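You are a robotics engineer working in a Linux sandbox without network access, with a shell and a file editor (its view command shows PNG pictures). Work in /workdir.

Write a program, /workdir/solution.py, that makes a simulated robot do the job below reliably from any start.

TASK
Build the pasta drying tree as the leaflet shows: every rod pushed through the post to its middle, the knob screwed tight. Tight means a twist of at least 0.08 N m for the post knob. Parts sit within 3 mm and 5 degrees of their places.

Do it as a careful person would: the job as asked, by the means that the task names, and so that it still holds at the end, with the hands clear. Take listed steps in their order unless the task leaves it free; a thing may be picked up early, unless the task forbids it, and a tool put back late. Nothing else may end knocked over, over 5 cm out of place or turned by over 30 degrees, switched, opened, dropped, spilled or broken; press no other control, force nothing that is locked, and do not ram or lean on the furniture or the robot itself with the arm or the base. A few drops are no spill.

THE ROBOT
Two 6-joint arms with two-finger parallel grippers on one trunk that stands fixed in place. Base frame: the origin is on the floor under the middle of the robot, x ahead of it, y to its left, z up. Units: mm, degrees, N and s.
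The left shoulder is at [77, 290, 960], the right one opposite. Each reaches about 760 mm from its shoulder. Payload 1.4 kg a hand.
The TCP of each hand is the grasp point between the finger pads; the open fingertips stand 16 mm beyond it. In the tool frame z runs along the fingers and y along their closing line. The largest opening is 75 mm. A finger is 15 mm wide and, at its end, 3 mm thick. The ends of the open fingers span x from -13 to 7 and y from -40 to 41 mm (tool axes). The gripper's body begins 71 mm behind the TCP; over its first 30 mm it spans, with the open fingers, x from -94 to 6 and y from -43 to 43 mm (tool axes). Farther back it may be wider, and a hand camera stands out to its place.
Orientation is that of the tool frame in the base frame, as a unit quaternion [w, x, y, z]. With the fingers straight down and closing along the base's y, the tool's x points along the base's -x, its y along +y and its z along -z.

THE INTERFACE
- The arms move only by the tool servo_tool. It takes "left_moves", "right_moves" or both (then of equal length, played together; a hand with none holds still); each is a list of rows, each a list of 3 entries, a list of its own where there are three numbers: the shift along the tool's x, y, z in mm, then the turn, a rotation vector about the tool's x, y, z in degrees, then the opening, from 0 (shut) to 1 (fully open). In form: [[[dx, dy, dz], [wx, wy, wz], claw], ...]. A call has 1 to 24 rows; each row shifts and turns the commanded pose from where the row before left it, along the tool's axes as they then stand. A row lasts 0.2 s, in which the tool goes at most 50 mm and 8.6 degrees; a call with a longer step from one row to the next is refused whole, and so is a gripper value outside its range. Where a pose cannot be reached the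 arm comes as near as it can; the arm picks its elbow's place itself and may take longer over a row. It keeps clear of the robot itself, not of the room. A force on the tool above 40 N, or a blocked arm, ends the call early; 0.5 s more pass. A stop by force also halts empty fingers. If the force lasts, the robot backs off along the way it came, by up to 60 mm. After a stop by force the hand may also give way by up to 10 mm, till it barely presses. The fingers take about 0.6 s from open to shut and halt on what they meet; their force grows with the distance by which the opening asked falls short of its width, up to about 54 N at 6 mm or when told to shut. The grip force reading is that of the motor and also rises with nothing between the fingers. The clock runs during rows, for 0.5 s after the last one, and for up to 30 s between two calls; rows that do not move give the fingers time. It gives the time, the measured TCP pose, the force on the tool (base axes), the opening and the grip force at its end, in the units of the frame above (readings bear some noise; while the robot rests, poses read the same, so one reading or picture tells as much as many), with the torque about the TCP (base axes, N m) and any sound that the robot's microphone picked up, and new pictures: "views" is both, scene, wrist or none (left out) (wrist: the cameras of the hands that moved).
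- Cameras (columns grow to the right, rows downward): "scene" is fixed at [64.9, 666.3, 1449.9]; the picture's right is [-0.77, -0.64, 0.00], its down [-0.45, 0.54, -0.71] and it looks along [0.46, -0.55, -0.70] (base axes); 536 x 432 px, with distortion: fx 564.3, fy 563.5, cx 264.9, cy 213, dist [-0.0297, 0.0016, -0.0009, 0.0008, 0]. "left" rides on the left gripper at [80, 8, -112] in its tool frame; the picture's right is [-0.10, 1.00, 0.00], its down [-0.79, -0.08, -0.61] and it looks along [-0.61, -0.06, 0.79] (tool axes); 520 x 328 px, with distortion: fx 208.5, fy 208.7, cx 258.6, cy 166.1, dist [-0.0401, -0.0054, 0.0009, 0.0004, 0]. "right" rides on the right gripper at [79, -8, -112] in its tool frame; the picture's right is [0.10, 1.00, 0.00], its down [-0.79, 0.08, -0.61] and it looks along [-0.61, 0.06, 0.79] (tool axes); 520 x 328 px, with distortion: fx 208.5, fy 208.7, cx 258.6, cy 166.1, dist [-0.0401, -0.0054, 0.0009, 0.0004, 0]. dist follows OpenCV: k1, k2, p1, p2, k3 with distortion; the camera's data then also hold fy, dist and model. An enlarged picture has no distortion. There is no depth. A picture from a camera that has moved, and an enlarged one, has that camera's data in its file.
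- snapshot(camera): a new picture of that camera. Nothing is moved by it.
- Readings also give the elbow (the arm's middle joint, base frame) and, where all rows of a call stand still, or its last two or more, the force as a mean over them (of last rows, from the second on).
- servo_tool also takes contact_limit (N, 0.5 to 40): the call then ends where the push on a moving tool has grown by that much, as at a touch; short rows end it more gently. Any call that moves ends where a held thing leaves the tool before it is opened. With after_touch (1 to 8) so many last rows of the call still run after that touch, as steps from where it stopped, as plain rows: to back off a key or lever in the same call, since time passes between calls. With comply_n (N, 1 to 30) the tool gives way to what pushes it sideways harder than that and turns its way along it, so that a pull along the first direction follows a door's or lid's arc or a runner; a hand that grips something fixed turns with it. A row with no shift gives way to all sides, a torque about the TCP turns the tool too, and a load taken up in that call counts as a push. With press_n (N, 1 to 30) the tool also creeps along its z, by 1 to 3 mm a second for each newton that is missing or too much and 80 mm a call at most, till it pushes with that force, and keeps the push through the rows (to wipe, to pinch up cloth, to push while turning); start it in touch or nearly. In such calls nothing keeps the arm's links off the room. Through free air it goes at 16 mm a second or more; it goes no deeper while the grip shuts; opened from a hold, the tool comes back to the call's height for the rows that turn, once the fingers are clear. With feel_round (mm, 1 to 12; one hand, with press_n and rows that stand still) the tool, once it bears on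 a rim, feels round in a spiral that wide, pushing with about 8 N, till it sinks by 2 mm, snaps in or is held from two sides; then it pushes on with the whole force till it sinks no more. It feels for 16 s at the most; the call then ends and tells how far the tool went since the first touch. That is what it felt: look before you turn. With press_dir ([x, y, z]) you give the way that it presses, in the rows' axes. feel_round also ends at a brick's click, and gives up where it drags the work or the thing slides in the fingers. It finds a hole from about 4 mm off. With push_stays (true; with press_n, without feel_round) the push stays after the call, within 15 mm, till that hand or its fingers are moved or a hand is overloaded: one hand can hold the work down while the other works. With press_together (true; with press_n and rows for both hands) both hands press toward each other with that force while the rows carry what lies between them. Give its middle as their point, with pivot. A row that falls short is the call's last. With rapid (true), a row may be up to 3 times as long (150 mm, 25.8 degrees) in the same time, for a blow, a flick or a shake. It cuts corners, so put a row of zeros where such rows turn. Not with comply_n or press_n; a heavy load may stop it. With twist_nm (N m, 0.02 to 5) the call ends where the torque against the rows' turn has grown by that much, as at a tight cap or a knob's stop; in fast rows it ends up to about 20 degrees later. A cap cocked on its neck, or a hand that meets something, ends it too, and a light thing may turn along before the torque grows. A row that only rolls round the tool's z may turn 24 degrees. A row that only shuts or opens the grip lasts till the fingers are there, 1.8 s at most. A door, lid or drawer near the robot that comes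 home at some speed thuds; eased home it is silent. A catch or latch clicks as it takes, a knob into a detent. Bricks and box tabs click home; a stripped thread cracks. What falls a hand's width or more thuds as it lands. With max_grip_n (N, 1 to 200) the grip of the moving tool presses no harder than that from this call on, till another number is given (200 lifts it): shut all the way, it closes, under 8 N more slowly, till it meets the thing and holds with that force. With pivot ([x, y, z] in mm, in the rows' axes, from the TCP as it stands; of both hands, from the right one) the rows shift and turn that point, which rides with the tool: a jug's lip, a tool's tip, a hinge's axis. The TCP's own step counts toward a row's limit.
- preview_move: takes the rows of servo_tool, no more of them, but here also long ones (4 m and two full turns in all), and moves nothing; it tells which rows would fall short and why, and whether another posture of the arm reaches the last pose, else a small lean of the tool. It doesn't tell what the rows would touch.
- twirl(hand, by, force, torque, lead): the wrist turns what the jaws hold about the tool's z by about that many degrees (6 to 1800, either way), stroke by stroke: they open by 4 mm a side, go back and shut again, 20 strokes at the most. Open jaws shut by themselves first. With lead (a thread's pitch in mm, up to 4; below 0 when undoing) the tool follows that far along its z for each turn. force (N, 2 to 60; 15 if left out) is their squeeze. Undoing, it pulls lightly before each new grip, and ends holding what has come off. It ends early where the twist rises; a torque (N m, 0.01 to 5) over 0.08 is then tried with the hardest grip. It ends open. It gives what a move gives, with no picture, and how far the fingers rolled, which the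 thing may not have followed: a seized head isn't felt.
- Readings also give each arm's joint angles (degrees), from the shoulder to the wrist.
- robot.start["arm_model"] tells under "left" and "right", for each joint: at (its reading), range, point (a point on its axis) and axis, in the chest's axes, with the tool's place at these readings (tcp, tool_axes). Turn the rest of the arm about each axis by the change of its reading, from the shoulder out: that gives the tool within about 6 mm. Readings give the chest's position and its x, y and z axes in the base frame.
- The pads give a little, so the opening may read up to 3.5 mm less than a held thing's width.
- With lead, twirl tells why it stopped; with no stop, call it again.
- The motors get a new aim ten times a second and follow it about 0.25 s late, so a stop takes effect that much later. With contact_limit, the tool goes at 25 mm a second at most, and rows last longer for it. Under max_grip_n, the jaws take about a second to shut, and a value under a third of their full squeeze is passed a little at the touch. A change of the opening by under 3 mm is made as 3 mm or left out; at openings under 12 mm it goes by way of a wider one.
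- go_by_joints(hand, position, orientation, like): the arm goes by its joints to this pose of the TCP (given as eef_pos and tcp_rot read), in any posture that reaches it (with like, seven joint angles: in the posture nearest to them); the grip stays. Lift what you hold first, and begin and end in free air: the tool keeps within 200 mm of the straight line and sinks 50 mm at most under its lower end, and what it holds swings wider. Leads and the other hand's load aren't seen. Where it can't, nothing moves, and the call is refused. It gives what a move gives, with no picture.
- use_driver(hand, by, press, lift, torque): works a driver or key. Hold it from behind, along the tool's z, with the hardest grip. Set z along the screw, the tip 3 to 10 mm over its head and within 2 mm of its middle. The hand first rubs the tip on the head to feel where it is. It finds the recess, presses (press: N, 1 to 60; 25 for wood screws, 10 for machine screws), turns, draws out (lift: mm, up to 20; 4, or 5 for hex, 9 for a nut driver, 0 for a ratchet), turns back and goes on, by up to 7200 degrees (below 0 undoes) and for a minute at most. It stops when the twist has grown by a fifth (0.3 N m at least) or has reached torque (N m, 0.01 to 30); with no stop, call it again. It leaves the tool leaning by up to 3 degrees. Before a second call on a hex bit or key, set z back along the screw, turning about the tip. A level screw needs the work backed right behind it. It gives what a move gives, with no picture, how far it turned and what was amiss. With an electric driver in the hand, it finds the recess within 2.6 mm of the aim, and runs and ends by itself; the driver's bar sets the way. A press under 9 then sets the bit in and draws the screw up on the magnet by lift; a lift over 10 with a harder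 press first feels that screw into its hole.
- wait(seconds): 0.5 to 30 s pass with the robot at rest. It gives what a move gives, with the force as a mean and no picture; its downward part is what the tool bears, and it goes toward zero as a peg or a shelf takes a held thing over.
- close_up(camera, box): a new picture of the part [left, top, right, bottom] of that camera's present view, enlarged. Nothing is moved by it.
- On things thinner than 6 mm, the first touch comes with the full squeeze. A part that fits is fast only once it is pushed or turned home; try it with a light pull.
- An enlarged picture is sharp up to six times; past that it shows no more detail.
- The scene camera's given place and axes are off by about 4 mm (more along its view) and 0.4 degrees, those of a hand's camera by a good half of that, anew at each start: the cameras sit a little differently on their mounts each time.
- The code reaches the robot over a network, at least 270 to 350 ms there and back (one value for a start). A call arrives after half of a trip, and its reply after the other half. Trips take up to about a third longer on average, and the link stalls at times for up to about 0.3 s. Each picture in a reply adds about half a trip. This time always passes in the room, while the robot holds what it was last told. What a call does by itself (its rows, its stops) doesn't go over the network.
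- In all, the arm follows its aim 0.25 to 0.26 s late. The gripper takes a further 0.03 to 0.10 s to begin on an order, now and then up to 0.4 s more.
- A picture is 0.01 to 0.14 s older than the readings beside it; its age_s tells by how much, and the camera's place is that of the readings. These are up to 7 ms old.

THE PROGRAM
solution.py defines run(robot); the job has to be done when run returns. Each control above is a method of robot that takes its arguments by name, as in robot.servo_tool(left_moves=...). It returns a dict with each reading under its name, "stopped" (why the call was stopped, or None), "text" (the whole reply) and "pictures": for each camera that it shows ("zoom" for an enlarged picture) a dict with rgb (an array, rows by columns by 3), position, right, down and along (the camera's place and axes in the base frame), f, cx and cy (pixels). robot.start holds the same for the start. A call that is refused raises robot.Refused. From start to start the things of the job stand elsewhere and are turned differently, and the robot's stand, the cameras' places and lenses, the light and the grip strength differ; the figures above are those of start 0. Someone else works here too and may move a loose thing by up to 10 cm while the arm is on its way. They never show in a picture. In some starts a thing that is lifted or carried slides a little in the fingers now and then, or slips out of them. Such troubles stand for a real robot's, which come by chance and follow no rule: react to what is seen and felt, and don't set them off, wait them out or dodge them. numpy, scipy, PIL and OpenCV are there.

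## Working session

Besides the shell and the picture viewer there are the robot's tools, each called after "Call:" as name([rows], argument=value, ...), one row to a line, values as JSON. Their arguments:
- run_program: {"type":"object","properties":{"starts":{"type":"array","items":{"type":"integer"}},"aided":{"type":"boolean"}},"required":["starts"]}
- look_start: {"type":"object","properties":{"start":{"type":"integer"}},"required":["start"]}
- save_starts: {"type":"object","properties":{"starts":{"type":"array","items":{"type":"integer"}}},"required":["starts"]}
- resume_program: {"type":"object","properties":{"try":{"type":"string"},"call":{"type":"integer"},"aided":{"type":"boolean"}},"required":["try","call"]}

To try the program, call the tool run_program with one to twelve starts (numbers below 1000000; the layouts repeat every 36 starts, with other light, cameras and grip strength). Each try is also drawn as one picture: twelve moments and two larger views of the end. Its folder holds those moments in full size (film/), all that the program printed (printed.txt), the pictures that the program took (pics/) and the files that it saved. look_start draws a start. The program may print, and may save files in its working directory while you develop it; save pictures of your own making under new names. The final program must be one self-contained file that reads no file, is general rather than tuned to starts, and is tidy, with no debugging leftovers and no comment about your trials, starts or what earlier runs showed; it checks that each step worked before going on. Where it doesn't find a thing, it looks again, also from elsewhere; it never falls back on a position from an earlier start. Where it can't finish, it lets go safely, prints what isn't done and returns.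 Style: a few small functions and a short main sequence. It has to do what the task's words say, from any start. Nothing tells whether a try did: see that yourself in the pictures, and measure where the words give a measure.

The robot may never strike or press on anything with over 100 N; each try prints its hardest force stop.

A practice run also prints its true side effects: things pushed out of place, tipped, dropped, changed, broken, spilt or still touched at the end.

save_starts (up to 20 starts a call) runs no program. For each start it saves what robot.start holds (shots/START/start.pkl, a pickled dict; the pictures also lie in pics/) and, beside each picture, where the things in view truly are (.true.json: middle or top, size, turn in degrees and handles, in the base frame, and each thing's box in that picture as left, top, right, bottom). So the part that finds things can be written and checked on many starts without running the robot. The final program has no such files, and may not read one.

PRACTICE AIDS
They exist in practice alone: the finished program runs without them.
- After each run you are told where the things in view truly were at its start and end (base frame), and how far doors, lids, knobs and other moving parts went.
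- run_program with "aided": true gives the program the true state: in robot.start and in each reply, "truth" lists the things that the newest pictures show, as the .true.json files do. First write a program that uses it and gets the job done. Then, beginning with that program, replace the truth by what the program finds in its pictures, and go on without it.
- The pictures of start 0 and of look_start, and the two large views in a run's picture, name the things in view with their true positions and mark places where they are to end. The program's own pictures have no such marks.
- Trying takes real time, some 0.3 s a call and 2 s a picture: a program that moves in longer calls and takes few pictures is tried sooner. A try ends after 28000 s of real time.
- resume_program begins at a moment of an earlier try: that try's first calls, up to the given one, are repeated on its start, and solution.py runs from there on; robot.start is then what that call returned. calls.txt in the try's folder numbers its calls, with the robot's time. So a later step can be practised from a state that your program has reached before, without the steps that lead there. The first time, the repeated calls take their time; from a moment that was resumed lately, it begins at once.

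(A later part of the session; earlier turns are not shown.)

```bash
cd /workdir; ls; wc -l src/*; ls dev; cat src/m1_geom.py
```

```text
dev
old
pics
runs
shots
solution.py
src
start0
survey.py
  273 src/m1_geom.py
  216 src/m2_vision.py
  223 src/m3_arm.py
  313 src/m4_cell.py
  122 src/m5_see.py
  259 src/m6_hands.py
  345 src/m7_steps.py
 1751 total
base0.py
c1.py
cal5.pkl
draw.py
dry.py
e1.py
e10.py
e11.py
e12.py
e13.py
e14.py
e15.py
e16.py
e17.py
e18.py
e19.py
e2.py
e3.py
e4.py
e5.py
e6.py
e7.py
e8.py
e9.py
f1.py
f2.py
f3.py
g1.py
g2.py
g3.py
g4.py
g5.py
harness.py
kin.py
lib.py
mk.sh
plot.py
rod1.py
see.py
t1.py
t10.py
t11.py
t12.py
t13.py
t14.py
t15.py
t16.py
t17.py
t18.py
t19.py
t2.py
t20.py
t21.py
t22.py
t23.py
t24.py
t25.py
t26.py
t27.py
t3.py
t4.py
t5.py
t6.py
t7.py
t8.py
t9.py
util.py
vis0.py
"""Builds the pasta drying tree: two feet, the post, eight rods and the knob.

Poses are 4 x 4 matrices in the base frame; units are mm, degrees, N and s.
Parts are measured by fitting their known outlines to edges in the pictures.
"""
import collections
import contextlib
import copy
import functools
import itertools

import cv2
import numpy as np
from numpy.linalg import inv, norm
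from scipy.optimize import least_squares
from scipy.spatial.distance import cdist
from scipy.spatial.transform import Rotation


class Trouble(Exception):
    """A step did not work."""


class Missing(Trouble):
    """A part is not where it was last seen."""

    def __init__(self, part):
        super().__init__(f"the {part.name} is not where it was")
        self.part = part


# ---------------------------------------------------------------- frames

X, Y, Z = np.eye(3)


def shift(*p):
    T = np.eye(4)
    T[:3, 3] = p[0] if len(p) == 1 else p
    return T


def turn(axis, degrees):
    """A turn about an axis; an array of angles gives an array of poses."""
    vector = np.multiply.outer(np.radians(degrees), np.asarray(axis, float))
    T = np.zeros(vector.shape[:-1] + (4, 4)) + np.eye(4)
    T[..., :3, :3] = cv2.Rodrigues(vector)[0] if vector.ndim == 1 else Rotation.from_rotvec(vector).as_matrix()
    return T


def twist(v):
    return shift(v[:3]) @ turn(v[3:6], 1)


def untwist(T):
    return np.r_[T[:3, 3], Rotation.from_matrix(T[:3, :3]).as_rotvec(degrees=True)]


def between(A, B, part):
    """The pose part of the way from A to B."""
    return A @ twist(part * untwist(inv(A) @ B))


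def frame(origin, x, z):
    """The pose with this origin and z axis whose x axis is nearest to x."""
    T = shift(origin)
    y = unit(np.cross(z, x))
    T[:3, :3] = np.column_stack([np.cross(y, unit(z)), y, unit(z)])
    return T


def apply(T, points):
    return np.asarray(points) @ T[:3, :3].T + T[:3, 3]


def unit(v):
    return v / np.maximum(norm(v, axis=-1, keepdims=True), 1e-9)


def heading(v):
    return np.degrees(np.arctan2(v[1], v[0]))


def wrap(degrees, period=360):
    return (degrees + period / 2) % period - period / 2


def ramp(x, low, high):
    return np.clip((x - low) / (high - low), 0, 1)


def grid(*axes):
    return np.array(list(itertools.product(*axes)), float)


# ---------------------------------------------------------------- the kit

TABLE_Z, BOARD_Z = 740, 752
RACK_Y = (-195, -235, -275, -315, -355, 275, 315, 355)
RACK = [shift(0, y, 13) @ turn(Y, 90) for y in RACK_Y]     # rods, in the board's frame
CRADLE = frame([138, 143, 22], Z, -Y)                      # the post, in the board's frame
POST_R, POST_TOP, TENON = 18, 290, 22                      # the post's origin is at its shoulder
ROUNDING = 1                                               # of the wood's edges
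HOLES = [shift(0, 0, 130 + 20 * i) @ turn(Z, a) @ turn(Y, 90)
         for i, a in enumerate((0, 90, 45, 135, 22.5, 112.5, 67.5, 157.5))]
ROD_R, ROD_END, ROD_RING = 5, 140, 26
KNOB = [(12, 0), (12, 13)], [(11, 13.5), (17, 20), (17, 29), (15, 32.5), (8, 38)]   # radius and height

# An outline is a table with a row for each edge point: place, tangent (anticlockwise
# round the thing as the eye sees it), the kind of edge, and whether the eye can see it.
WOOD, PALE, DARK, BLUE, CREASE, GREY = range(6)


def edges(points, tangents, kind, seen=True):
    n = len(points)
    return np.column_stack([points, np.broadcast_to(tangents, (n, 3)),
                            np.broadcast_to(kind, n), np.broadcast_to(seen, n)])


def moved(T, outline):
    return np.column_stack([apply(T, outline[:, :3]), outline[:, 3:6] @ T[:3, :3].T, outline[:, 6:]])


def seen_at(T, shape):
    """The outline of a shape that has the pose T in the eye's frame."""
    return moved(T, shape(inv(T)[:3, 3]))


def line(a, b, n):
    return np.linspace(a, b, n + 2)[1:-1]


def circle(n):
    t = np.arange(n) * 2 * np.pi / n
    return np.column_stack([np.cos(t), np.sin(t), 0 * t])


def ridge(points, n1, n2, eye, kind, radius=0):
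    """The edge, rounded to a radius, between two faces with the normals n1 and n2."""
    a, b = ((unit(eye - points) * n).sum(1, keepdims=True) for n in (n1, n2))
    front, back = np.maximum(a, b)[:, 0], np.minimum(a, b)[:, 0]
    bulge = unit(np.where(a * b > 0, n1 + n2, n1 * np.abs(b) + n2 * np.abs(a)))
    return edges(points + radius * (bulge - n1 - n2), np.cross(n1, n2) * np.sign(a - b),
                 np.where(back > 0, CREASE, kind), (front > .1) & ((back < 0) | (back > .15)))


def flanks(r, z0, z1, n, eye, kind):
    """The two sides of a cylinder along z."""
    spread = np.degrees(np.arccos(min(1, r / norm(eye[:2]))))
    feet = [(s, r * turn(Z, heading(eye) + s * spread)[:3, 0]) for s in (1, -1)]
    return np.vstack([edges(line(p + z0 * Z, p + z1 * Z, n), s * Z, kind) for s, p in feet])


def block(low, high, counts, eye, kind):
    corner, out = np.array([low, high], float), []
    for (k, i, j), a, b in itertools.product(((0, 1, 2), (1, 2, 0), (2, 0, 1)), (0, 1), (0, 1)):
        ends = corner.copy()
        ends[:, i], ends[:, j] = corner[a, i], corner[b, j]
        out.append(ridge(line(*ends, counts[k]), np.eye(3)[i] * (2 * a - 1),
                         np.eye(3)[j] * (2 * b - 1), eye, kind, ROUNDING))
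    return np.vstack(out)


def only(outline, keep):
    outline[:, 7] *= keep
    return outline


def behind_block(points, eye, low, high):
    """Whether a block lies between each point and the eye."""
    ray = eye - points
    a, b = ((np.array(corner) - points) / np.where(np.abs(ray) < 1e-6, 1e-6, ray) for corner in (low, high))
    return np.maximum(np.minimum(a, b).max(1), 0) < np.maximum(a, b).min(1)


def behind_balls(points, eye, balls):
    """Whether one of the balls lies between each point and the eye."""
    ray, reach = unit(points - eye), norm(points - eye, axis=1)
    along = np.clip(ray @ (balls[:, :3] - eye).T, 0, reach[:, None] - 6)
    square = ((balls[:, :3] - eye) ** 2).sum(1) - 2 * along * (ray @ (balls[:, :3] - eye).T) + along ** 2
    return (square < balls[:, 3] ** 2).any(1)


def turned_shape(profiles, eye, n, kind):
    """The outline of convex bodies turned about z."""
    to_eye = inv(frame(eye, X + .3 * Y + .1 * Z, -eye))

    def flat(points):
        local = apply(to_eye, points)
        return np.float32(local[:, :2] / local[:, 2:] * 1e3)

    bodies = [np.vstack([r * circle(48) + z * Z for r, z in profile]) for profile in profiles]
    hulls = [b[cv2.convexHull(flat(b), clockwise=True, returnPoints=False)[:, 0]] for b in bodies]
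    out = []
    for hull in hulls:
        side = np.roll(hull, -1, 0) - hull
        run = np.r_[0, np.cumsum(norm(np.roll(flat(hull), -1, 0) - flat(hull), axis=1))]
        k, part = np.divmod(np.interp(np.arange(n) / n * run[-1], run, np.arange(len(run))), 1)
        points = hull[k.astype(int)] + part[:, None] * side[k.astype(int)]
        others = [flat(h) for h in hulls if h is not hull]
        free = [all(cv2.pointPolygonTest(h, tuple(p.tolist()), False) < 0 for h in others) for p in flat(points)]
        out.append(edges(points, unit(side[k.astype(int)]), kind, free))
    return np.vstack(out)


def fingers_shape(eye):
    """The open fingers in the tool's frame, as the hand's own camera sees them."""
    sides = [([-5.2, 37.5, 14.9], [-43.3, 37.5, -40.5]), ([8.4, 43.9, -15.4], [7.2, 40.8, 7]),
             ([9.2, 58.4, -52.4], [8.4, 43.9, -15.4])]
    return np.vstack([edges(line(a, b, 10) * [1, s, 1], s * unit(np.subtract(b, a)) * [1, s, 1], GREY)
                      for a, b in sides for s in (1, -1)])


def knob_shape(eye):
    return turned_shape(KNOB, eye, 40, WOOD)


def board_shape(eye):
    plate = block([-170, -400, -12], [170, 400, 0], (14, 36, 0), eye, BLUE)
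    rods = [moved(T, rod_shape(apply(inv(T), eye), 12)) for T in RACK]
    post = moved(CRADLE, post_shape(apply(inv(CRADLE), eye), 16, 4))
    return np.vstack([only(plate, plate[:, 6] == BLUE), post] + rods)


def foot_shape(eye, notch_up):
    """A foot along x, about its middle."""
    out = []
    for low, high in ((-110, -22.4), (22.4, 110)):
        b = block([low, -22, -12], [high, 22, 12], (14, 7, 2), eye, WOOD)
        at_notch = np.abs(b[:, 0]) < 23.5
        b[at_notch, 6] = CREASE
        out.append(only(b, ~at_notch | notch_up & (b[:, 2] > 10.9)))
    top = 0 if notch_up else 12
    u, v = (12.4, 8.4) if notch_up else (8.4, 12.4)
    for s in (1, -1):
        out.append(ridge(line([-22, 22 * s, top], [22, 22 * s, top], 6), Z, s * Y, eye, WOOD, ROUNDING))
        out.append(edges(line([s * u, -v, top], [s * u, v, top], 5), s * Y, DARK, eye[2] > top))
        out.append(edges(line([-u, s * v, top], [u, s * v, top], 5), -s * X, DARK, eye[2] > top))
    out = np.vstack(out)
    return only(out, ~(behind_block(out[:, :3], eye, [-109, -21, -11], [-23.5, 21, 11])
                       | behind_block(out[:, :3], eye, [23.5, -21, -11], [109, 21, 11])))


def post_shape(eye, along=50, round_hole=12):
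    out = [flanks(POST_R, 0, POST_TOP, along, eye, WOOD)]
    c = circle(2 * round_hole)
    for z, up in ((0, -Z), (POST_TOP, Z)):
        rim = ridge(POST_R * c + z * Z, c, up, eye, WOOD, ROUNDING)
        out.append(only(rim, rim[:, 6] == WOOD))
    c = circle(round_hole)
    mouth = 5.27 * c + np.outer(np.sqrt(POST_R ** 2 - (5.27 * c[:, 1]) ** 2), Z)
    normal = mouth * [0, 1, 1] / POST_R
    for hole, flip in itertools.product(HOLES, (0, 180)):
        T = hole @ turn(X, flip)
        facing = (unit(apply(inv(T), eye) - mouth) * normal).sum(1)
        out.append(moved(T, edges(mouth, np.cross(normal, c), DARK, facing > .25)))
    tenon = block([-12, -8, -TENON], [12, 8, 0], (round_hole // 2,) * 3, eye, WOOD)
    ray = eye - tenon[:, :3]
    at_shoulder = tenon[:, :2] - ray[:, :2] * tenon[:, 2:3] / ray[:, 2:]
    out.append(only(tenon, (tenon[:, 2] < -.5) & ((eye[2] < 0) | (norm(at_shoulder, axis=1) > POST_R + 1))))
    return np.vstack(out)


def rod_shape(eye, along=70):
    """A rod along z, about its middle."""
    c, out = circle(max(6, along // 4)), [flanks(ROD_R, 2 - ROD_END, ROD_END - 2, along, eye, PALE)]
    for s in (1, -1):
        tip = ridge(3.2 * c + s * ROD_END * Z, unit(c + s * Z), s * Z, eye, PALE)
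        out.append(only(tip, tip[:, 6] == PALE))
    for ring, s in itertools.product((ROD_RING, -ROD_RING), (1, -1)):
        points = ROD_R * c + (ring + s) * Z
        out.append(edges(points, np.cross(c, s * Z), DARK, (unit(eye - points) * c).sum(1) > .45))
    return np.vstack(out)
```

```bash
cd /workdir; cat src/m2_vision.py
```

```text
# ---------------------------------------------------------------- pictures

class View:
    """A picture, its camera's pose, and soft maps of the colours that matter."""

    def __init__(self, picture, pose, balance, zoom=1):
        self.pose, self.zoom = pose, zoom
        self.focal = np.array([picture["f"], picture.get("fy", picture["f"])])
        self.centre = np.array([picture["cx"], picture["cy"]])
        self.dist = picture.get("dist", np.zeros(5))
        self.size = np.array(picture["rgb"].shape[1::-1])
        rgb = cv2.GaussianBlur(np.float32(picture["rgb"] * balance), (0, 0), .7) + 3
        robot = cv2.morphologyEx(np.float32(classes(rgb)[..., 3]), cv2.MORPH_OPEN, np.ones((5, 5)))
        self.layers = np.dstack([rgb, robot])

    def pixel(self, local):
        """Pixels of points given in the camera's frame."""
        x, y = (local[..., i] / np.maximum(local[..., 2], 1e-3) for i in (0, 1))
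        k1, k2, p1, p2 = self.dist[:4]
        r = np.minimum(x * x + y * y, 3.2)
        g = 1 + k1 * r + k2 * r * r
        return np.stack([x * g + 2 * p1 * x * y + p2 * (r + 2 * x * x),
                         y * g + p1 * (r + 2 * y * y) + 2 * p2 * x * y], -1) * self.focal + self.centre

    def project(self, points):
        return self.pixel(apply(inv(self.pose), points))

    def shows(self, uv):
        return ((uv > 2) & (uv < self.size - 3)).all(-1)

    def box(self, points):
        """The part of the picture, in its own proportions, that holds these points."""
        uv = np.clip(self.project(points), 0, self.size)
        half = self.size * np.clip((np.ptp(uv, axis=0) / self.size).max() + .04, 1 / 6, .98) / 2
        middle = np.clip((uv.min(0) + uv.max(0)) / 2, half, self.size - half)
        return np.r_[middle - half, middle + half].round(1).tolist()

    def sample(self, uv):
        flat = np.float32(np.clip(uv, -9, 999)).reshape(len(uv), -1, 2)
        return cv2.remap(self.layers, flat, None, cv2.INTER_LINEAR,
                         borderMode=cv2.BORDER_REPLICATE).reshape(uv.shape[:-1] + (4,))

    def colours(self, points):
        """Blue, wood and pale at these places; all zero where a place is hidden or out of view."""
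        uv = self.project(points)
        return classes(self.sample(uv)[..., :3])[..., :3] * self.shows(uv)[..., None]


def camera_pose(picture):
    return frame(picture["position"], picture["right"], np.array(picture["along"]))


def classes(rgb):
    """How far each colour is that of the board, dark wood, pale wood and the robot."""
    warm, red = np.log(rgb[..., 0] / rgb[..., 2]), np.log(rgb[..., 0] / rgb[..., 1])
    blue, wood = ramp(-red, .12, .19), ramp(red, .19, .26)
    grey = (1 - blue) * ramp(-warm, -.12, -.02) * ramp(-rgb.mean(-1), -125, -105)
    return np.stack([blue, wood, ramp(warm, .12, .27) * (1 - wood), grey], -1)


def white_balance(rgb):
    """Gains that give the board, the bluest large thing in the picture, its own colour."""
    c = cv2.blur(np.float32(rgb), (5, 5)).reshape(-1, 3) + 3
    c = c[c.mean(1) > 45]
    red = np.log(c[:, 0] / c[:, 1])
    board = np.median(c[red < np.percentile(red, 1) + .06], 0)
    return np.exp([-.24, 0, .18]) * board[1] / board


def common_shift(score, steps, normal, reach):
    """How far across itself each point of an outline moves when the whole is shifted onto the most edges."""
    ticks = np.linspace(-1.2 * reach, 1.2 * reach, 25)
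    shifts = grid(ticks, ticks)
    votes = cv2.GaussianBlur(np.float32(np.minimum(score, 4)), (0, 1), max(1, reach / 8))
    index = np.clip(normal @ shifts.T - steps[0], 0, len(steps) - 1).round().astype(int)
    total = np.take_along_axis(votes, index, 1).sum(0) * np.exp(-.15 * (shifts ** 2).sum(1) / reach ** 2)
    return normal @ shifts[total.argmax()]


def find_edges(view, outline, reach):
    """For each outline point: the likeliest edge across it, the normal, a weight, and if it shows."""
    uv = view.pixel(outline[:, :3])
    tangent = unit(view.pixel(outline[:, :3] + .1 * outline[:, 3:6]) - uv)
    normal = tangent[:, ::-1] * [-1, 1]
    steps = np.arange(-int(1.4 * reach) - 4, int(1.4 * reach) + 5.)
    across = uv[:, None] + steps[:, None] * normal[:, None]
    c = sum(view.sample(across + k * tangent[:, None]) for k in (-1.5, 0, 1.5)) / 3
    c, grey = c[..., :3], c[..., 3]
    slope, steps = norm(c[:, 4:-2] - c[:, 2:-4], axis=2), steps[3:-3]
    warm, light = np.log(c[..., 0] / c[..., 2]), np.log(c.sum(2))
    inner, outer = warm[:, 1:-5], warm[:, 5:-1]
    darker, clear = light[:, 5:-1] - light[:, 1:-5], 1 - grey[:, 6:]
    likely = np.choose(outline[:, 6:7].astype(int), [
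        ramp(inner, -.15, .2) * ramp(inner - outer + np.abs(darker), 0, .15) * clear,
        ramp(inner, 0, .2) * ramp(inner - outer - darker, 0, .2) * clear,
        ramp(darker, .1, .4) * ramp(np.maximum(inner, outer), .1, .3),
        ramp(-inner, .1, .25) * ramp(outer - inner, .1, .4),
        .5 * ramp(np.minimum(inner, outer), .2, .4),
        grey[:, :-6] * clear])
    inside = (outline[:, 7] > 0) & (outline[:, 2] > 20) & view.shows(uv)
    peak = (slope >= np.roll(slope, 1, 1)) & (slope > np.roll(slope, -1, 1))
    score = peak * np.sqrt(slope) * likely * inside[:, None]
    middle, width = (common_shift(score, steps, normal, reach)[:, None], reach / 2) if reach > 4 else (0, reach)
    score = (score * np.exp(-.5 * ((steps - middle) / width) ** 2))[:, 1:-1]
    rows, best = np.arange(len(uv)), score.argmax(1) + 1
    a, b, c = (slope[rows, best + k] for k in (-1, 0, 1))
    offset = steps[best] + np.clip(.5 * (a - c) / np.minimum(a - 2 * b + c, -1e-6), -.5, .5)
    hidden = grey[:, len(steps) // 2:len(steps) // 2 + 7].max(1) > .7
    weight = ramp(b * likely[rows, best], 4, 20) * (score.max(1) > 0)
    return uv + offset[:, None] * normal, normal, weight, inside & ~hidden


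class Fit:
    """Parameters x that lay the things of a model on the edges in some views.

    model(x) lists (pose, shape) pairs, or (pose, shape, view, ...) for what only some views show.
    x is drawn to zero with the given spread; reaches say how far edges are sought in each round.
    """

    def __init__(self, views, model, spread, reaches):
        self.x = np.zeros(len(spread))
        prior = np.diag(1 / np.square(np.maximum(spread, 1e-3)))
        for reach in reaches:
            r, weight, shows, widths, J, self.owner = self.linearise(views, model, reach)
            step = np.zeros(len(spread))
            for scale in np.geomspace(widths / (1 if reach > 3 else 2), np.maximum(.6, widths / 8), 6):
                w = weight / (1 + ((r + J @ step) / scale) ** 2) ** 2
                self.information = J.T @ (J * w[:, None]) + prior
                step = -np.linalg.solve(self.information, J.T @ (w * r) + prior @ self.x)
            self.x = self.x + step
        self.good = (weight > .2) & (np.abs(r + J @ step) < 1.2)
        self.count, self.shows = self.good.sum(), shows | self.good
        self.share = self.count / max(1, self.shows.sum())
        self.score = self.count - .3 * self.shows.sum()
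        self.poses = [thing[0] for thing in model(self.x)]

    def linearise(self, views, model, reach):
        nudged = [model(self.x + d) for d in 1e-3 * np.eye(len(self.x))]
        out = []
        for view, (k, (pose, shape, *only_in)) in itertools.product(views, enumerate(model(self.x))):
            if only_in and view not in only_in:
                continue
            poses = inv(view.pose) @ np.array([pose] + [things[k][0] for things in nudged])
            outline = seen_at(poses[0], shape)
            keep = (outline[:, 7] > 0) & (outline[:, 2] > 20) & view.shows(view.pixel(outline[:, :3]))
            outline = outline[keep] if keep.any() else outline[:1]
            pixels = np.clip(reach * view.focal[0] / np.median(outline[:, 2]), 2, 50)
            edge, normal, weight, shows = find_edges(view, outline, pixels)
            steps, blur = poses @ inv(poses[0]), np.hypot(.95, .3 * view.zoom)
            uv = view.pixel(outline[:, :3] @ steps[:, :3, :3].transpose(0, 2, 1) + steps[:, None, :3, 3])
            r = ((uv - edge) * normal).sum(-1) * (weight > 0) / blur
            ones = np.ones(len(weight), int)
            out.append((r[0], weight, shows, ones * pixels / blur, (r[1:] - r[0]).T / 1e-3, ones * k))
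        return [np.concatenate(column) for column in zip(*out)]

    def support(self, *things):
        """How many edge points of these things were found, and how many are in view."""
        mine = np.isin(self.owner, things)
        return self.good[mine].sum(), self.shows[mine].sum()


CELL = 4
MAP_X, MAP_Y = np.arange(60, 800, CELL), np.arange(-640, 640, CELL)


def plan_view(view, z):
    """The picture's colour classes as a map of the level z."""
    return view.colours(np.stack(np.meshgrid(MAP_X, MAP_Y, z, indexing="ij"), -1)[:, :, 0])


def best_matches(plan, template, extent, yaws, count=1):
    """Poses at which a template (a function of x and y) agrees best with a map, best first."""
    ticks = np.arange(-extent, extent + 1, CELL)
    cells = grid(ticks, ticks, [0])
    scores = []
    for yaw in yaws:
        kernel = template(*apply(turn(Z, -yaw), cells).T[:2]).reshape(len(ticks), len(ticks), -1)
        scores.append(sum(cv2.filter2D(np.float32(plan[..., c]), -1, np.float32(kernel[..., c]),
                                       borderType=cv2.BORDER_CONSTANT) for c in range(plan.shape[2])))
    scores, found = np.array(scores), []
    for _ in range(count):
        k, i, j = np.unravel_index(scores.argmax(), scores.shape)
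        found.append(shift(MAP_X[i], MAP_Y[j], 0) @ turn(Z, yaws[k]))
        scores[:, max(0, i - 8):i + 9, max(0, j - 8):j + 9] = -np.inf
    return found


def board_template(x, y):
    inside = (np.abs(x) < 170) & (np.abs(y) < 400)
    rim = (np.abs(x) < 200) & (np.abs(y) < 430) & ~inside
    rod = (np.abs(x) < 140) & (np.abs(y[:, None] - RACK_Y).min(1) < 7)
    return np.column_stack([inside - 2. * rim - 2. * rod, 0 * x, 2. * rim + 3. * rod - inside])


def fit_board(view, guess, reaches):
    return Fit([view], lambda x: [(guess @ twist(x), board_shape)], [30, 30, 30, 4, 4, 4], reaches)


def sight_board(view, guess=None):
    """The board's pose as this view has it, or None."""
    def guesses():
        if guess is not None:
            yield guess
        plan = plan_view(view, BOARD_Z + 8)
        flat = shift(BOARD_Z * Z) @ best_matches(plan, board_template, 440, np.arange(-12, 13, 2))[0]
        yield from (flat @ shift(x, y, 0) for x, y in grid((0, -15, 15), (0, -20, 20)))

    fits = []
    for T in guesses():
        fits.append(fit_board(view, T, (16, 10, 6, 4, 2)))
        if fits[-1].share > .8:
            break
    best = max(fits, key=lambda fit: fit.count)
    return best if best.count > 60 and best.share > .5 else None
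```

```bash
cd /workdir; cat src/m3_arm.py
```

```text
# ---------------------------------------------------------------- the arms

JOINT_RANGE = np.array([(-146, 171), (-86, 116), (16, 173), (-86, 86), (4, 176), (-116, 116)])
DEAD_BAND = np.array([.3, .9, .55, .5, .4, .45])           # how far friction lets a joint trail
STIFFNESS = np.array([80, 80, 80, 10, 10, 10]) * np.radians(1)     # of the joints, in N m a degree
FLANGE = shift(166.3, 0, -44) @ turn(Y, 90)
FULL_OPEN = 75


def chain(a, b, radius, end_radius=None):
    """Balls (x, y, z, radius) that fill a rod from a to b."""
    ends = np.array([[*a, radius], [*b, end_radius or radius]], float)
    return np.linspace(*ends, int(norm(ends[0, :3] - ends[1, :3]) / max(6, ends[:, 3].min())) + 2)


def carried(T, balls):
    out = np.einsum("...ij,nj->...ni", T[..., :3, :3], balls[:, :3]) + T[..., None, :3, 3]
    return np.concatenate([out, np.broadcast_to(balls[:, 3:], out.shape[:-1] + (1,))], -1)


def hand_pose(place, azimuth, pitch, roll=0):
    """The tool pointing that way and that far down; at no roll its camera hangs below it."""
    return shift(place) @ turn(Z, azimuth) @ turn(Y, 90 + pitch) @ turn(Z, roll)


UPPER_ARM = chain([0, 0, 60], [0, 0, 264], 42)
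FOREARM = np.vstack([chain([0, 0, 0], [50, 0, 60], 42), chain([70, 0, 60], [245, 0, 60], 36)])
WRIST = np.vstack([chain([0, 0, 0], [74, 0, 50], 38), chain([74, 0, 0], [74, 0, 50], 38)])


def hand_balls(opening, side):
    balls = [chain([-44, 0, -160], [-44, 0, -105], 34), chain([0, 0, -126], [70, 6 * side, -122], 12),
             [[86, 8 * side, -120, 22]]]
    for s in (1, -1):
        y = s * opening / 2
        balls += [chain([-74, 23 * s, -84], [-14, 23 * s, -84], 24),
                  chain([-3, y + 2 * s, 10], [-6, y + 7 * s, -58], 7, 13),
                  chain([-16, y + 4 * s, -12], [-46, y + 7 * s, -48], 9, 14),
                  chain([-30, y + 8 * s, -60], [-84, y + 5 * s, -66], 14)]
    return np.vstack(balls)


class Arm:
    """One arm with its hand and camera. Joint angles and poses are true ones, not as read."""

    def __init__(self, robot, name):
        self.robot, self.name, self.side = robot, name, 1 if name == "left" else -1
        self.base_as_read = shift(60, 300 * self.side, 960)
        self.base = self.usual_base = self.base_as_read     # pictures shift the base to suit the present posture
        self.doubt = 1                                      # of that shift: 1 after a long move, near 0 after a look
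        self.offset = np.zeros(6)
        self.take_reading(robot.start)
        self.aim, self.goal, self.lead = self.as_read, self.q_read, np.zeros(6)
        self.rows, self.opening, self.holds, self.partner = [], FULL_OPEN, None, None
        self.press = None                                   # a point in the tool's frame and the force to exert there
        self.way_out = None                                 # a free pose that it can go straight back to
        picture = robot.start["pictures"][name]
        self.camera = self.camera_as_read = inv(self.as_read) @ camera_pose(picture)
        self.balance = white_balance(picture["rgb"])
        self.wide = View(picture, np.eye(4), self.balance)

    def links(self, q):
        q, s = np.asarray(q, float).T, self.side
        upper = self.base @ turn(Z, -s * q[0]) @ shift(20, 0, 0) @ turn(Y, q[1])
        fore = upper @ shift(0, 0, 264) @ turn(Y, q[2] - 90)
        wrist = fore @ shift(245, 0, 60) @ turn(Y, q[3])
        return upper, fore, wrist, wrist @ shift(74, 0, 0) @ turn(Z, s * (q[4] - 90)) @ turn(X, -s * q[5]) @ FLANGE

    def fk(self, q):
        return self.links(q)[3]

    def ik(self, T):
        """The joint angles for a pose; not a number where it is too far."""
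        hand = inv(self.base) @ T @ inv(FLANGE)
        swing = heading(hand[:3, 3])
        hand = turn(Z, -swing) @ hand
        pitch, yaw, roll = Rotation.from_matrix(hand[:3, :3]).as_euler("YZX", degrees=True)
        x, _, z = hand[:3, 3] - [20, 0, 0] - 74 * turn(Y, pitch)[:3, 0]
        a, b, c = 264, np.hypot(245, 60), np.hypot(x, z)
        if not 30 < c < a + b:
            return np.full(6, np.nan)
        lean = heading([z, x]) - np.degrees(np.arccos((a * a + c * c - b * b) / (2 * a * c)))
        bend = heading([245, 60]) + np.degrees(np.arccos((c * c - a * a - b * b) / (2 * a * b)))
        return np.array([-self.side * swing, lean, bend, wrap(pitch - lean - bend + 90),
                         90 + self.side * yaw, -self.side * roll])

    def slack(self, q):
        """How far the joints are from the ends of their ranges."""
        read = np.nan_to_num(q, nan=999) - self.offset
        return np.minimum(read - JOINT_RANGE[:, 0], JOINT_RANGE[:, 1] - read).min(-1)

    def balls(self, q, opening=None, load=np.zeros((0, 4))):
        hand = np.vstack([hand_balls(self.opening if opening is None else opening, self.side), load])
        return np.concatenate([carried(T, b) for T, b in zip(self.links(q), (UPPER_ARM, FOREARM, WRIST, hand))], -2)

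    @property
    def load(self):
        return carried(self.holds.lies, self.holds.balls) if self.holds else np.zeros((0, 4))

    def bulk(self):
        return self.balls(self.q, load=self.load)

    def take_reading(self, reply):
        w, x, y, z = reply[self.name + "_tcp_rot"]
        self.as_read = shift(reply[self.name + "_eef_pos"])
        self.as_read[:3, :3] = Rotation.from_quat([x, y, z, w]).as_matrix()
        self.q_read = self.ik(self.base @ inv(self.base_as_read) @ self.as_read)
        self.width = reply[self.name + "_width"]
        self.force = np.array(reply[self.name + "_wrist_force"]) #dev

    @property
    def q(self):
        return self.q_read + self.offset

    @property
    def tool(self):
        return self.fk(self.q)

    def sag(self, q):
        """How far each joint has to be set off to bear what the hand holds, and to press as it should."""
        loads = [self.press] if self.press else []
        if self.holds:
            loads.append((apply(self.holds.lies, self.holds.balls[:, :3].mean(0)), self.holds.weight * Z))
        tools = self.fk(q + np.eye(7, 6))
        work = sum((tools @ [*point, 1])[:, :3] @ force for point, force in loads) + np.zeros(7)
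        return np.degrees(work[:6] - work[6]) / 1000 / STIFFNESS

    def plan(self, path):
        """Adds rows that lead the joints along a path, each a dead band ahead of where it is wanted."""
        for q in np.asarray(path) - self.offset:
            self.lead = np.clip(self.lead + 6 * (q - self.goal), -DEAD_BAND, DEAD_BAND)
            aim = self.base_as_read @ inv(self.base) @ self.fk(q + self.lead + self.sag(q + self.offset))
            step = untwist(inv(self.aim) @ aim)
            count = int(max(norm(step[:3]) / 48, norm(step[3:]) / 8.3)) + 1
            for left in range(count, 0, -1):
                step = untwist(inv(self.aim) @ aim) / left
                self.rows.append([step[:3].tolist(), step[3:].tolist(), self.opening / FULL_OPEN])
                self.aim = self.aim @ twist(step)
            self.doubt = min(1, self.doubt + np.abs(q - self.goal).max() / 60)
            self.goal = q

    def play(self, path, **options):
        self.plan(path)
        rows, self.rows, self.doubt = self.rows, [], max(self.doubt, .3)
        for first in range(0, len(rows), 24):
            reply = self.robot.servo_tool(**{self.name + "_moves": rows[first:first + 24]}, **options)
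            self.take_reading(reply)
            self.partner.take_reading(reply)
            if reply["stopped"]:
                self.aim, self.goal, self.lead = self.as_read, self.q_read, np.zeros(6)
                self.confirm()
                raise Trouble(f"the {self.name} arm was stopped: {reply['stopped']}")

    def confirm(self):
        """States the commanded pose outright, for a long chain of steps drifts."""
        x, y, z, w = Rotation.from_matrix(self.aim[:3, :3]).as_quat()
        self.take_reading(self.robot.go_by_joints(hand=self.name, position=self.aim[:3, 3].tolist(),
                                                  orientation=[w, x, y, z]))

    @property
    def wanted(self):
        return self.fk(self.goal + self.offset)

    def straight(self, poses, step):
        """Joint angles along straight lines through the poses, so many mm a row."""
        path = []
        for A, B in zip(poses, poses[1:]):
            move = untwist(inv(A) @ B)
            count = int(max(norm(move[:3]), 4 * norm(move[3:])) / step) + 1
            path += [self.ik(A @ twist(move * (k + 1) / count)) for k in range(count)]
        if self.slack(np.array(path)).min() < -1.5:
            raise Trouble(f"out of the {self.name} arm's reach")

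    def glide(self, *poses, step=12, **options):
        path = self.straight([self.wanted, *poses], step)
        self.play(np.vstack([path, path[-1]]), **options)

    def settle(self, pose, tolerance):
        """Makes up for what friction kept the tool short of a pose."""
        for _ in range(3):
            if norm((pose - self.tool)[:3, 3]) > tolerance:
                self.glide(shift((pose - self.tool)[:3, 3] * .8) @ self.wanted)

    def close_in(self, end, run_up):
        """Comes to a pose from a run-up in the joints, so that each stops out of a steady motion."""
        b = self.ik(end)
        out = np.linspace(self.goal + self.offset, b + run_up, 4)[1:]
        self.play(np.vstack([out, np.linspace(b + run_up, b, 6), b]))

    def run_up(self, start, end):
        step = self.ik(start) - self.ik(end)
        return np.copysign(np.maximum(np.abs(step), 1.2), step)

    def sweep(self, *stations):
        """Goes by the joints through the stations, easing in and out."""
        stations = [self.goal + self.offset, *stations]
        path = []
        for a, b in zip(stations, stations[1:]):
            count = int(np.abs(b - a).max() / 5) + 3
            path += [a + (b - a) * (1 - np.cos(np.pi * (k + 1) / count)) / 2 for k in range(count)]
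        self.play(path + [path[-1]])

    def set_fingers(self, opening, **options):
        """Opens or shuts the fingers with the joints at ease, so that none of them jumps."""
        self.opening, self.goal, self.lead = opening, self.q_read, np.zeros(6)
        self.play([self.q] * 2, **options)

    def camera_at(self, q_read):
        return self.fk(q_read + self.offset) @ self.camera

    def look(self, at=None):
        """A picture; enlarged to just these points, if any are given."""
        pose = self.camera_at(self.q_read)
        if at is None:
            picture = self.robot.snapshot(camera=self.name)["pictures"][self.name]
        else:
            picture = self.robot.close_up(camera=self.name, box=self.wide.box(apply(inv(pose), at)))["pictures"]["zoom"]
        view = View(picture, pose, self.balance, picture["f"] / self.wide.focal[0])
        view.arm, view.q_read = self, self.q_read
        return view
```

```bash
cd /workdir; cat src/m4_cell.py
```

```text
# ---------------------------------------------------------------- the work place

FOOT = dict(
    balls=np.vstack([chain([-100, y, 0], [100, y, 0], 14) for y in (-10, 10)]),
    weight=1.5, width=44, opening=62, grip=200, resting=shift(0, 0, 12), plan=(1, 220, 44, 18),
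    grasps=[shift(45, 0, 9) @ turn(Z, flip) @ turn(Y, 180 - lean) for flip, lean in grid((0, 180), (0, 15, 30, -15))])
POST = dict(
    balls=np.vstack([grid([0], [0], np.arange(12, POST_TOP, 12), [POST_R + 1]), grid((-4, 4), [0], (-14, -4), [9])]),
    weight=2.1, width=36, opening=50, grip=200, resting=frame([-134, 0, 18], Z, X), plan=(1, 312, 36, 20),
    grasps=[turn(Z, round_) @ hand_pose([0, 0, height], 180, lean) @ shift(0, 0, -8)
            for height, lean in ((68, 10), (68, 18), (130, 0), (190, 10)) for round_ in range(-90, 90, 4)])
ROD = dict(
    balls=chain([0, 0, -136], [0, 0, 136], 6),
    weight=.15, width=10, opening=28, grip=20, resting=frame([0, 0, 6], -Z, X), plan=(2, 280, 10, 10),
    grasps=[shift(0, 0, 80) @ turn(Y, 90 + lean) @ turn(Z, 180) @ shift(0, 0, -7) for lean in (-15, 0, 15, 30)])
BALL = dict(
    balls=np.array([[0, 0, 8, 14], [0, 0, 24, 18.]]),
    weight=.15, width=34, opening=54, grip=15, resting=np.eye(4), plan=(1, 30, 30, 22),
    grasps=[hand_pose([0, 0, 24], 0, pitch) for pitch in (42, 65, 90)])


class Part:
    """A part of the kit: its outline, the balls that fill it, and where it was last seen."""

    def __init__(self, name, shape, balls, weight, width, opening, grip, resting, plan, grasps):
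        self.name, self.shape, self.balls, self.weight = name, shape, balls, weight
        self.width, self.opening, self.grip = width, opening, grip
        self.resting = resting                  # its pose when it lies on the board
        self.plan = plan                        # its colour, length, width and height as seen from above
        self.grasps = grasps                    # the tool's poses in its frame
        self.lies, self.on = None, None         # its pose on what bears it: a hand, another part or nothing

    @property
    def known(self):
        return self.lies is not None and (not isinstance(self.on, Part) or self.on.known)

    @property
    def pose(self):
        return frame_of(self.on) @ self.lies

    def put(self, pose, on=None):
        if isinstance(self.on, Arm):
            self.on.holds = None
        if isinstance(on, Arm):
            on.holds = self
        self.lies, self.on = None if pose is None else inv(frame_of(on)) @ pose, on


def frame_of(thing):
    return np.eye(4) if thing is None else thing.tool if isinstance(thing, Arm) else thing.pose


NOTHING = np.zeros((0, 4))
TRAVEL = np.array([1, 1, 1, .6, .6, .5])        # how much each joint counts toward a way's length


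def gap(a, b):
    return (cdist(a[:, :3], b[:, :3]) - a[:, 3:] - b[:, 3]).min(initial=999)


class Cell:
    """The robot, the board and the parts."""

    def __init__(self, robot):
        self.robot = robot
        self.arms = self.left, self.right = Arm(robot, "left"), Arm(robot, "right")
        self.left.partner, self.right.partner = self.right, self.left
        self.lower = Part("lower foot", lambda eye: foot_shape(eye, True), **FOOT)
        self.cross = Part("cross foot", lambda eye: foot_shape(eye, False), **FOOT)
        self.post = Part("post", post_shape, **POST)
        self.knob = Part("knob", knob_shape, **BALL)
        self.rods = [Part("rod", rod_shape, **ROD) for _ in RACK]
        self.parts = [self.lower, self.cross, self.post, self.knob] + self.rods
        self.board, self.site = None, None      # site: where the lower foot is to lie
        self.random = np.random.default_rng(0)

    def things(self, *ignore):
        """The balls of all parts that are in no hand."""
        return np.vstack([NOTHING] + [carried(p.pose, p.balls) for p in self.parts
                                      if p.known and not isinstance(p.on, Arm) and p not in ignore])

    def clearance(self, arm, q, obstacles, opening=None, load=NOTHING):
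        """How far the arm and its load are from everything else, for each row of joint angles."""
        balls = arm.balls(np.atleast_2d(q), opening, load)
        upper, links = len(UPPER_ARM), len(UPPER_ARM) + len(FOREARM) + len(WRIST)
        hand = balls.shape[1] - len(load)
        (x, y, z), r = np.moveaxis(apply(inv(self.board), balls[..., :3]), -1, 0), balls[..., 3]
        board, leaflet = z + 6, 210 + .3 * z - x
        wall, side_table = np.maximum(y + 416, -280 - x), np.maximum(480 - y, z - 220)
        room = np.min([board, wall, side_table, leaflet], 0) - r
        room[:, links:] = np.minimum(room, balls[..., 0] - r - 120)[:, links:]     # the robot's trunk
        return np.array([min(near, gap(b, obstacles), gap(b[links:], b[:upper]), gap(b[hand:], b[:links]))
                         for b, near in zip(balls, room[:, upper:].min(1))])

    def route(self, arm, goal, margin=22):
        """Stations on a free way to these joint angles. Near its ends the way may be as tight as they are."""
        start, obstacles = arm.q, np.vstack([self.things(), arm.partner.bulk()])

        def room(q):
            return self.clearance(arm, q, obstacles, load=arm.load)

        def free(qs):
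            need = np.minimum(margin, np.min([c + .6 * np.abs(qs - q).max(1) for q, c in tight], 0))
            return all((room(qs[k::4]) >= need[k::4]).all() for k in range(min(4, len(qs))))

        def joined(a, b):
            return free(np.linspace(a, b, int(norm((a - b) * TRAVEL) / 2) + 4))

        def nearest(ways, q):
            return min(ways, key=lambda way: norm((way[-1] - q) * TRAVEL))

        def shortened(way):
            ahead = next(k for k in range(len(way) - 1, 0, -1) if k == 1 or joined(way[0], way[k]))
            return [way[ahead]] + (shortened(way[ahead:]) if ahead < len(way) - 1 else [])

        tight = [(q, min(margin, room(q)[0] - 2)) for q in (start, goal)]
        if joined(start, goal):
            return [goal]
        out, home = [[start]], [[goal]]         # ways that lead away from either end
        for k in range(1200):
            aim = start + self.random.random() * (goal - start) + self.random.normal(0, min(40, 10 + k / 6), 6)
            ways = (out, home)[k % 2]
            way = nearest(ways, aim)
            via = way[-1] + (aim - way[-1]) * min(1, 18 / norm((aim - way[-1]) * TRAVEL))
            if arm.slack(via) > 3 and joined(way[-1], via):
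                ways.append(way + [via])
                first, second = nearest(out, via), nearest(home, via)
                if joined(first[-1], second[-1]):
                    return shortened(first + second[::-1])
        if margin > 15:
            return self.route(arm, goal, 13)
        raise Trouble(f"no free way for the {arm.name} arm")

    def travel(self, arm, pose):
        """Takes the tool to a pose round all obstacles."""
        arm.base, arm.way_out = arm.usual_base, None
        goal = arm.ik(pose)
        if arm.slack(goal) < 0 or self.clearance(arm, goal, self.things())[0] < -4:
            raise Trouble(f"out of the {arm.name} arm's reach")
        arm.sweep(*self.route(arm, goal))
        arm.confirm()
        arm.way_out, arm.doubt = pose, 1

    def parking(self, arm):
        y = np.clip(310 * arm.side, self.board[1, 3] - 310, self.board[1, 3] + 410)
        return hand_pose([245, y, 1020], -15 * arm.side, 90)

    def park(self, arm, partner_may_yield=True):
        try:
            if norm(untwist(inv(self.parking(arm)) @ arm.tool)) > 25:
                self.travel(arm, self.parking(arm))
        except Trouble:
            if not partner_may_yield:
                raise
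            self.park(arm.partner, False)
            self.park(arm, False)

    def parked(self, arm):
        """The room that a parked arm takes, with some to spare."""
        return arm.balls(arm.ik(self.parking(arm)), FULL_OPEN) + [0, 0, 0, 20]

    def merit(self, arm, poses, obstacles, opening, load=NOTHING):
        """How comfortably the arm takes all these poses beside its parked partner; below zero where it cannot."""
        q = list(itertools.takewhile(lambda q: arm.slack(q) > 2, map(arm.ik, poses)))
        if len(q) < len(poses):
            return -99
        obstacles = np.vstack([obstacles, self.parked(arm.partner)])
        slack, room = arm.slack(np.array(q)).min(), self.clearance(arm, q, obstacles, opening, load).min()
        return min(slack - 3, 2 * room + 4, 8 + min(slack, 25) / 2 + min(room, 12))


# ---------------------------------------------------------------- the first look round

SURVEY = [(290, 270, 1000, 0, 90, 0), (360, 170, 980, -100, 90, 40), (380, 120, 890, -40, 50, 100),
          (330, 220, 890, -60, 50, -40), (400, 100, 890, -10, 60, 0),
          (390, 40, 910, -40, 90, -70), (350, 90, 920, -80, 100, -60), (270, 80, 960, 10, 50, 110)]


def find_mount(arm, views):
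    """How far the camera sits from its given place, by where the open fingers show in its pictures."""
    own = [copy.copy(view) for view in views if view.arm is arm]
    for view in own:
        view.pose = arm.camera_as_read
    fit = Fit(own, lambda x: [(inv(shift(x)), fingers_shape)], [3, 3, 3], (6, 3.5, 2, 1))
    return fit.x if fit.share > .7 else np.zeros(3)


def calibrate(cell, sightings, mounts):
    """Fits each arm's joint offsets, base and camera mount, and the board's place, to sightings of the board."""
    expected = np.ravel([np.r_[np.zeros(9), mount, np.zeros(3)] for mount in mounts])
    spread = np.array([.7, .7, .7, 3, 3, 3, 15, 15, 4, .5, .5, 1, .3, .3, .3] * 2)
    usual = [arm.ik(hand_pose([380, 250 * arm.side, 800], 0, 90)) for arm in cell.arms]
    terms = []
    for view, fit in sightings:
        seen = inv(view.pose) @ fit.poses[0]
        wobble = np.array([untwist(inv(seen) @ twist(d) @ seen) for d in np.diag([.7, .7, .7, .15, .15, .15])])
        terms.append((view, inv(seen), np.linalg.cholesky(inv(2 * inv(fit.information) + wobble.T @ wobble))))

    def misfit(x):
        astray = []
        for arm, own, q in zip(cell.arms, x[:30].reshape(2, 15), usual):
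            arm.offset, arm.camera = own[:6], twist(own[9:]) @ arm.camera_as_read
            arm.base = arm.usual_base = shift(own[6:9]) @ arm.base_as_read
            astray += list((arm.fk(q + arm.offset) - arm.fk(q))[:3, 3] + own[6:9])
        cell.board = shift(x[30], x[31], BOARD_Z) @ turn(Z, x[32])
        errors = np.array([untwist(unseen @ inv(view.arm.camera_at(view.q_read)) @ cell.board) @ weight
                           for view, unseen, weight in terms])
        errors /= (1 + (errors ** 2).sum(1, keepdims=True) / 30) ** .35
        return np.r_[errors.ravel(), (x[:30] - expected) / spread, np.array(astray) / 3]

    misfit(least_squares(misfit, np.r_[expected, cell.board[:2, 3], 0], x_scale="jac", max_nfev=30).x)


def calibrate_on(cell, views):
    mounts = [find_mount(arm, views) for arm in cell.arms]
    sightings = [(view, sight_board(view, cell.board)) for view in views]
    for reaches in ((9, 4.5, 2), (4.5, 2, 2), None):
        sightings = [(view, fit) for view, fit in sightings if fit and fit.share > .5]
        log('sightings', [(v.arm.name[0], round(float(f.share), 2)) for v, f in sightings]) #dev
        if min(sum(view.arm is arm for view, _ in sightings) for arm in cell.arms) < 3:
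            raise Trouble("the board was not found")
        calibrate(cell, sightings, mounts)
        for view in views:
            view.pose = view.arm.camera_at(view.q_read)
        if reaches:
            sightings = [(view, fit_board(view, cell.board, reaches)) for view in views]


def look_round(cell, stops):
    """Pictures of the board from several sides, by both hands."""
    views = []
    for arm in cell.arms:
        cell.park(arm.partner)
        for x, y, z, azimuth, pitch, roll in stops:
            pose = hand_pose([x, y * arm.side, z], azimuth * arm.side, pitch, roll * arm.side)
            with contextlib.suppress(Trouble):
                if not cell.rods[0].known or cell.merit(arm, [pose], cell.things(), FULL_OPEN) > 18:
                    cell.travel(arm, pose)
                    views.append(arm.look())
    cell.park(cell.right)
    return views


def fit_part(part, views, guess, spread, reaches):
    return Fit(views, lambda x: [(guess @ twist(x), part.shape)], spread, reaches)


def attitudes(cell, part):
    """The ways in which a part may lie at a place where it shows from above."""
    if part is cell.post:
        return [turn(Z, end) @ part.resting @ turn(Z, spin) for end, spin in grid((0, 180), (0, 45, 90, 135))]
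    if part is cell.knob:
        return [part.resting] + [shift(0, 0, 17) @ turn(Z, a) @ turn(Y, 78) @ shift(0, 0, -20) for a in range(0, 360, 45)]
    return [part.resting @ turn(X, tilt) for tilt in (0, 22, -22)]


def search(cell, views, part):
    """Seeks a lying part all over the table: where the pictures agree on its colour, then by its outline."""
    colour, length, width, level = part.plan
    plans = np.array([plan_view(view, BOARD_Z + level) for view in views])
    plan = (plans[..., colour].sum(0) / (plans.sum((0, 3)) + .5)) ** 2
    cells, known = grid(MAP_X, MAP_Y, [BOARD_Z]), cell.things(part)
    known = known[known[:, 2] < BOARD_Z + 50]
    x, y, _ = apply(inv(cell.board), cells).T
    free = ((cdist(cells[:, :2], known[:, :2]) - known[:, 3]).min(1) > 0) & (x > -290) & (x < 185) & (np.abs(y) < 470)

    def template(x, y):
        outside = np.maximum(np.abs(x) - length / 2, np.abs(y) - width / 2)
        return ((outside < 0) - .6 * ((outside > 3) & (outside < 12)))[:, None]

    yaws = np.arange(-90, 90, 4) if length > width else [0]
    places = best_matches((plan * free.reshape(plan.shape))[..., None], template, 4 * int(length / 8 + 5), yaws, 3)
    fits = []
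    for place, attitude in ((p, a) for a in attitudes(cell, part) for p in places):
        if all(fit.share < .7 for fit in fits) or len(fits) < len(places):
            guess = shift(BOARD_Z * Z) @ place @ attitude
            fits.append(fit_part(part, views, guess, [8, 8, 8, 8, 4, 4], (9, 6, 4, 2)))
    return max(fits, key=lambda fit: fit.share * (fit.count > 30))


def find(cell, parts, views=()):
    """Finds lying parts, and looks again from more sides while some are missing."""
    views, parts = list(views), list(parts)
    for part in parts:
        part.put(None)
    for stops in ([], SURVEY[:4], SURVEY[4:], [np.add(stop, [-30, 60, 40, 0, 0, 0]) for stop in SURVEY]):
        views += look_round(cell, stops) if stops else []
        while parts and views:
            fit, part = max(((search(cell, views, part), part) for part in parts), key=lambda o: o[0].share)
            log('search', part.name, untwist(fit.poses[0]), fit.count, round(fit.share, 2), truth(part)) #dev
            if fit.share < .45:
                break
            part.put(fit.poses[0])
            parts.remove(part)
        if not parts:
            return
    raise Trouble(f"the {parts[0].name} was not found")


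def survey(cell):
    """Finds the board and all parts, and calibrates both arms on the way."""
    pictures = cell.robot.start["pictures"].values()
    first = [sight_board(View(p, camera_pose(p), white_balance(p["rgb"]))) for p in pictures]
    places = [fit.poses[0][:2, 3] for fit in first if fit]
    cell.board = shift(*(np.median(places, 0) if places else (400, 0)), BOARD_Z)
    views = look_round(cell, SURVEY)
    calibrate_on(cell, views)
    cell.post.put(cell.board @ CRADLE)
    for rod, place in zip(cell.rods, RACK):
        rod.put(cell.board @ place)
    find(cell, [cell.lower, cell.cross, cell.knob], views)
```

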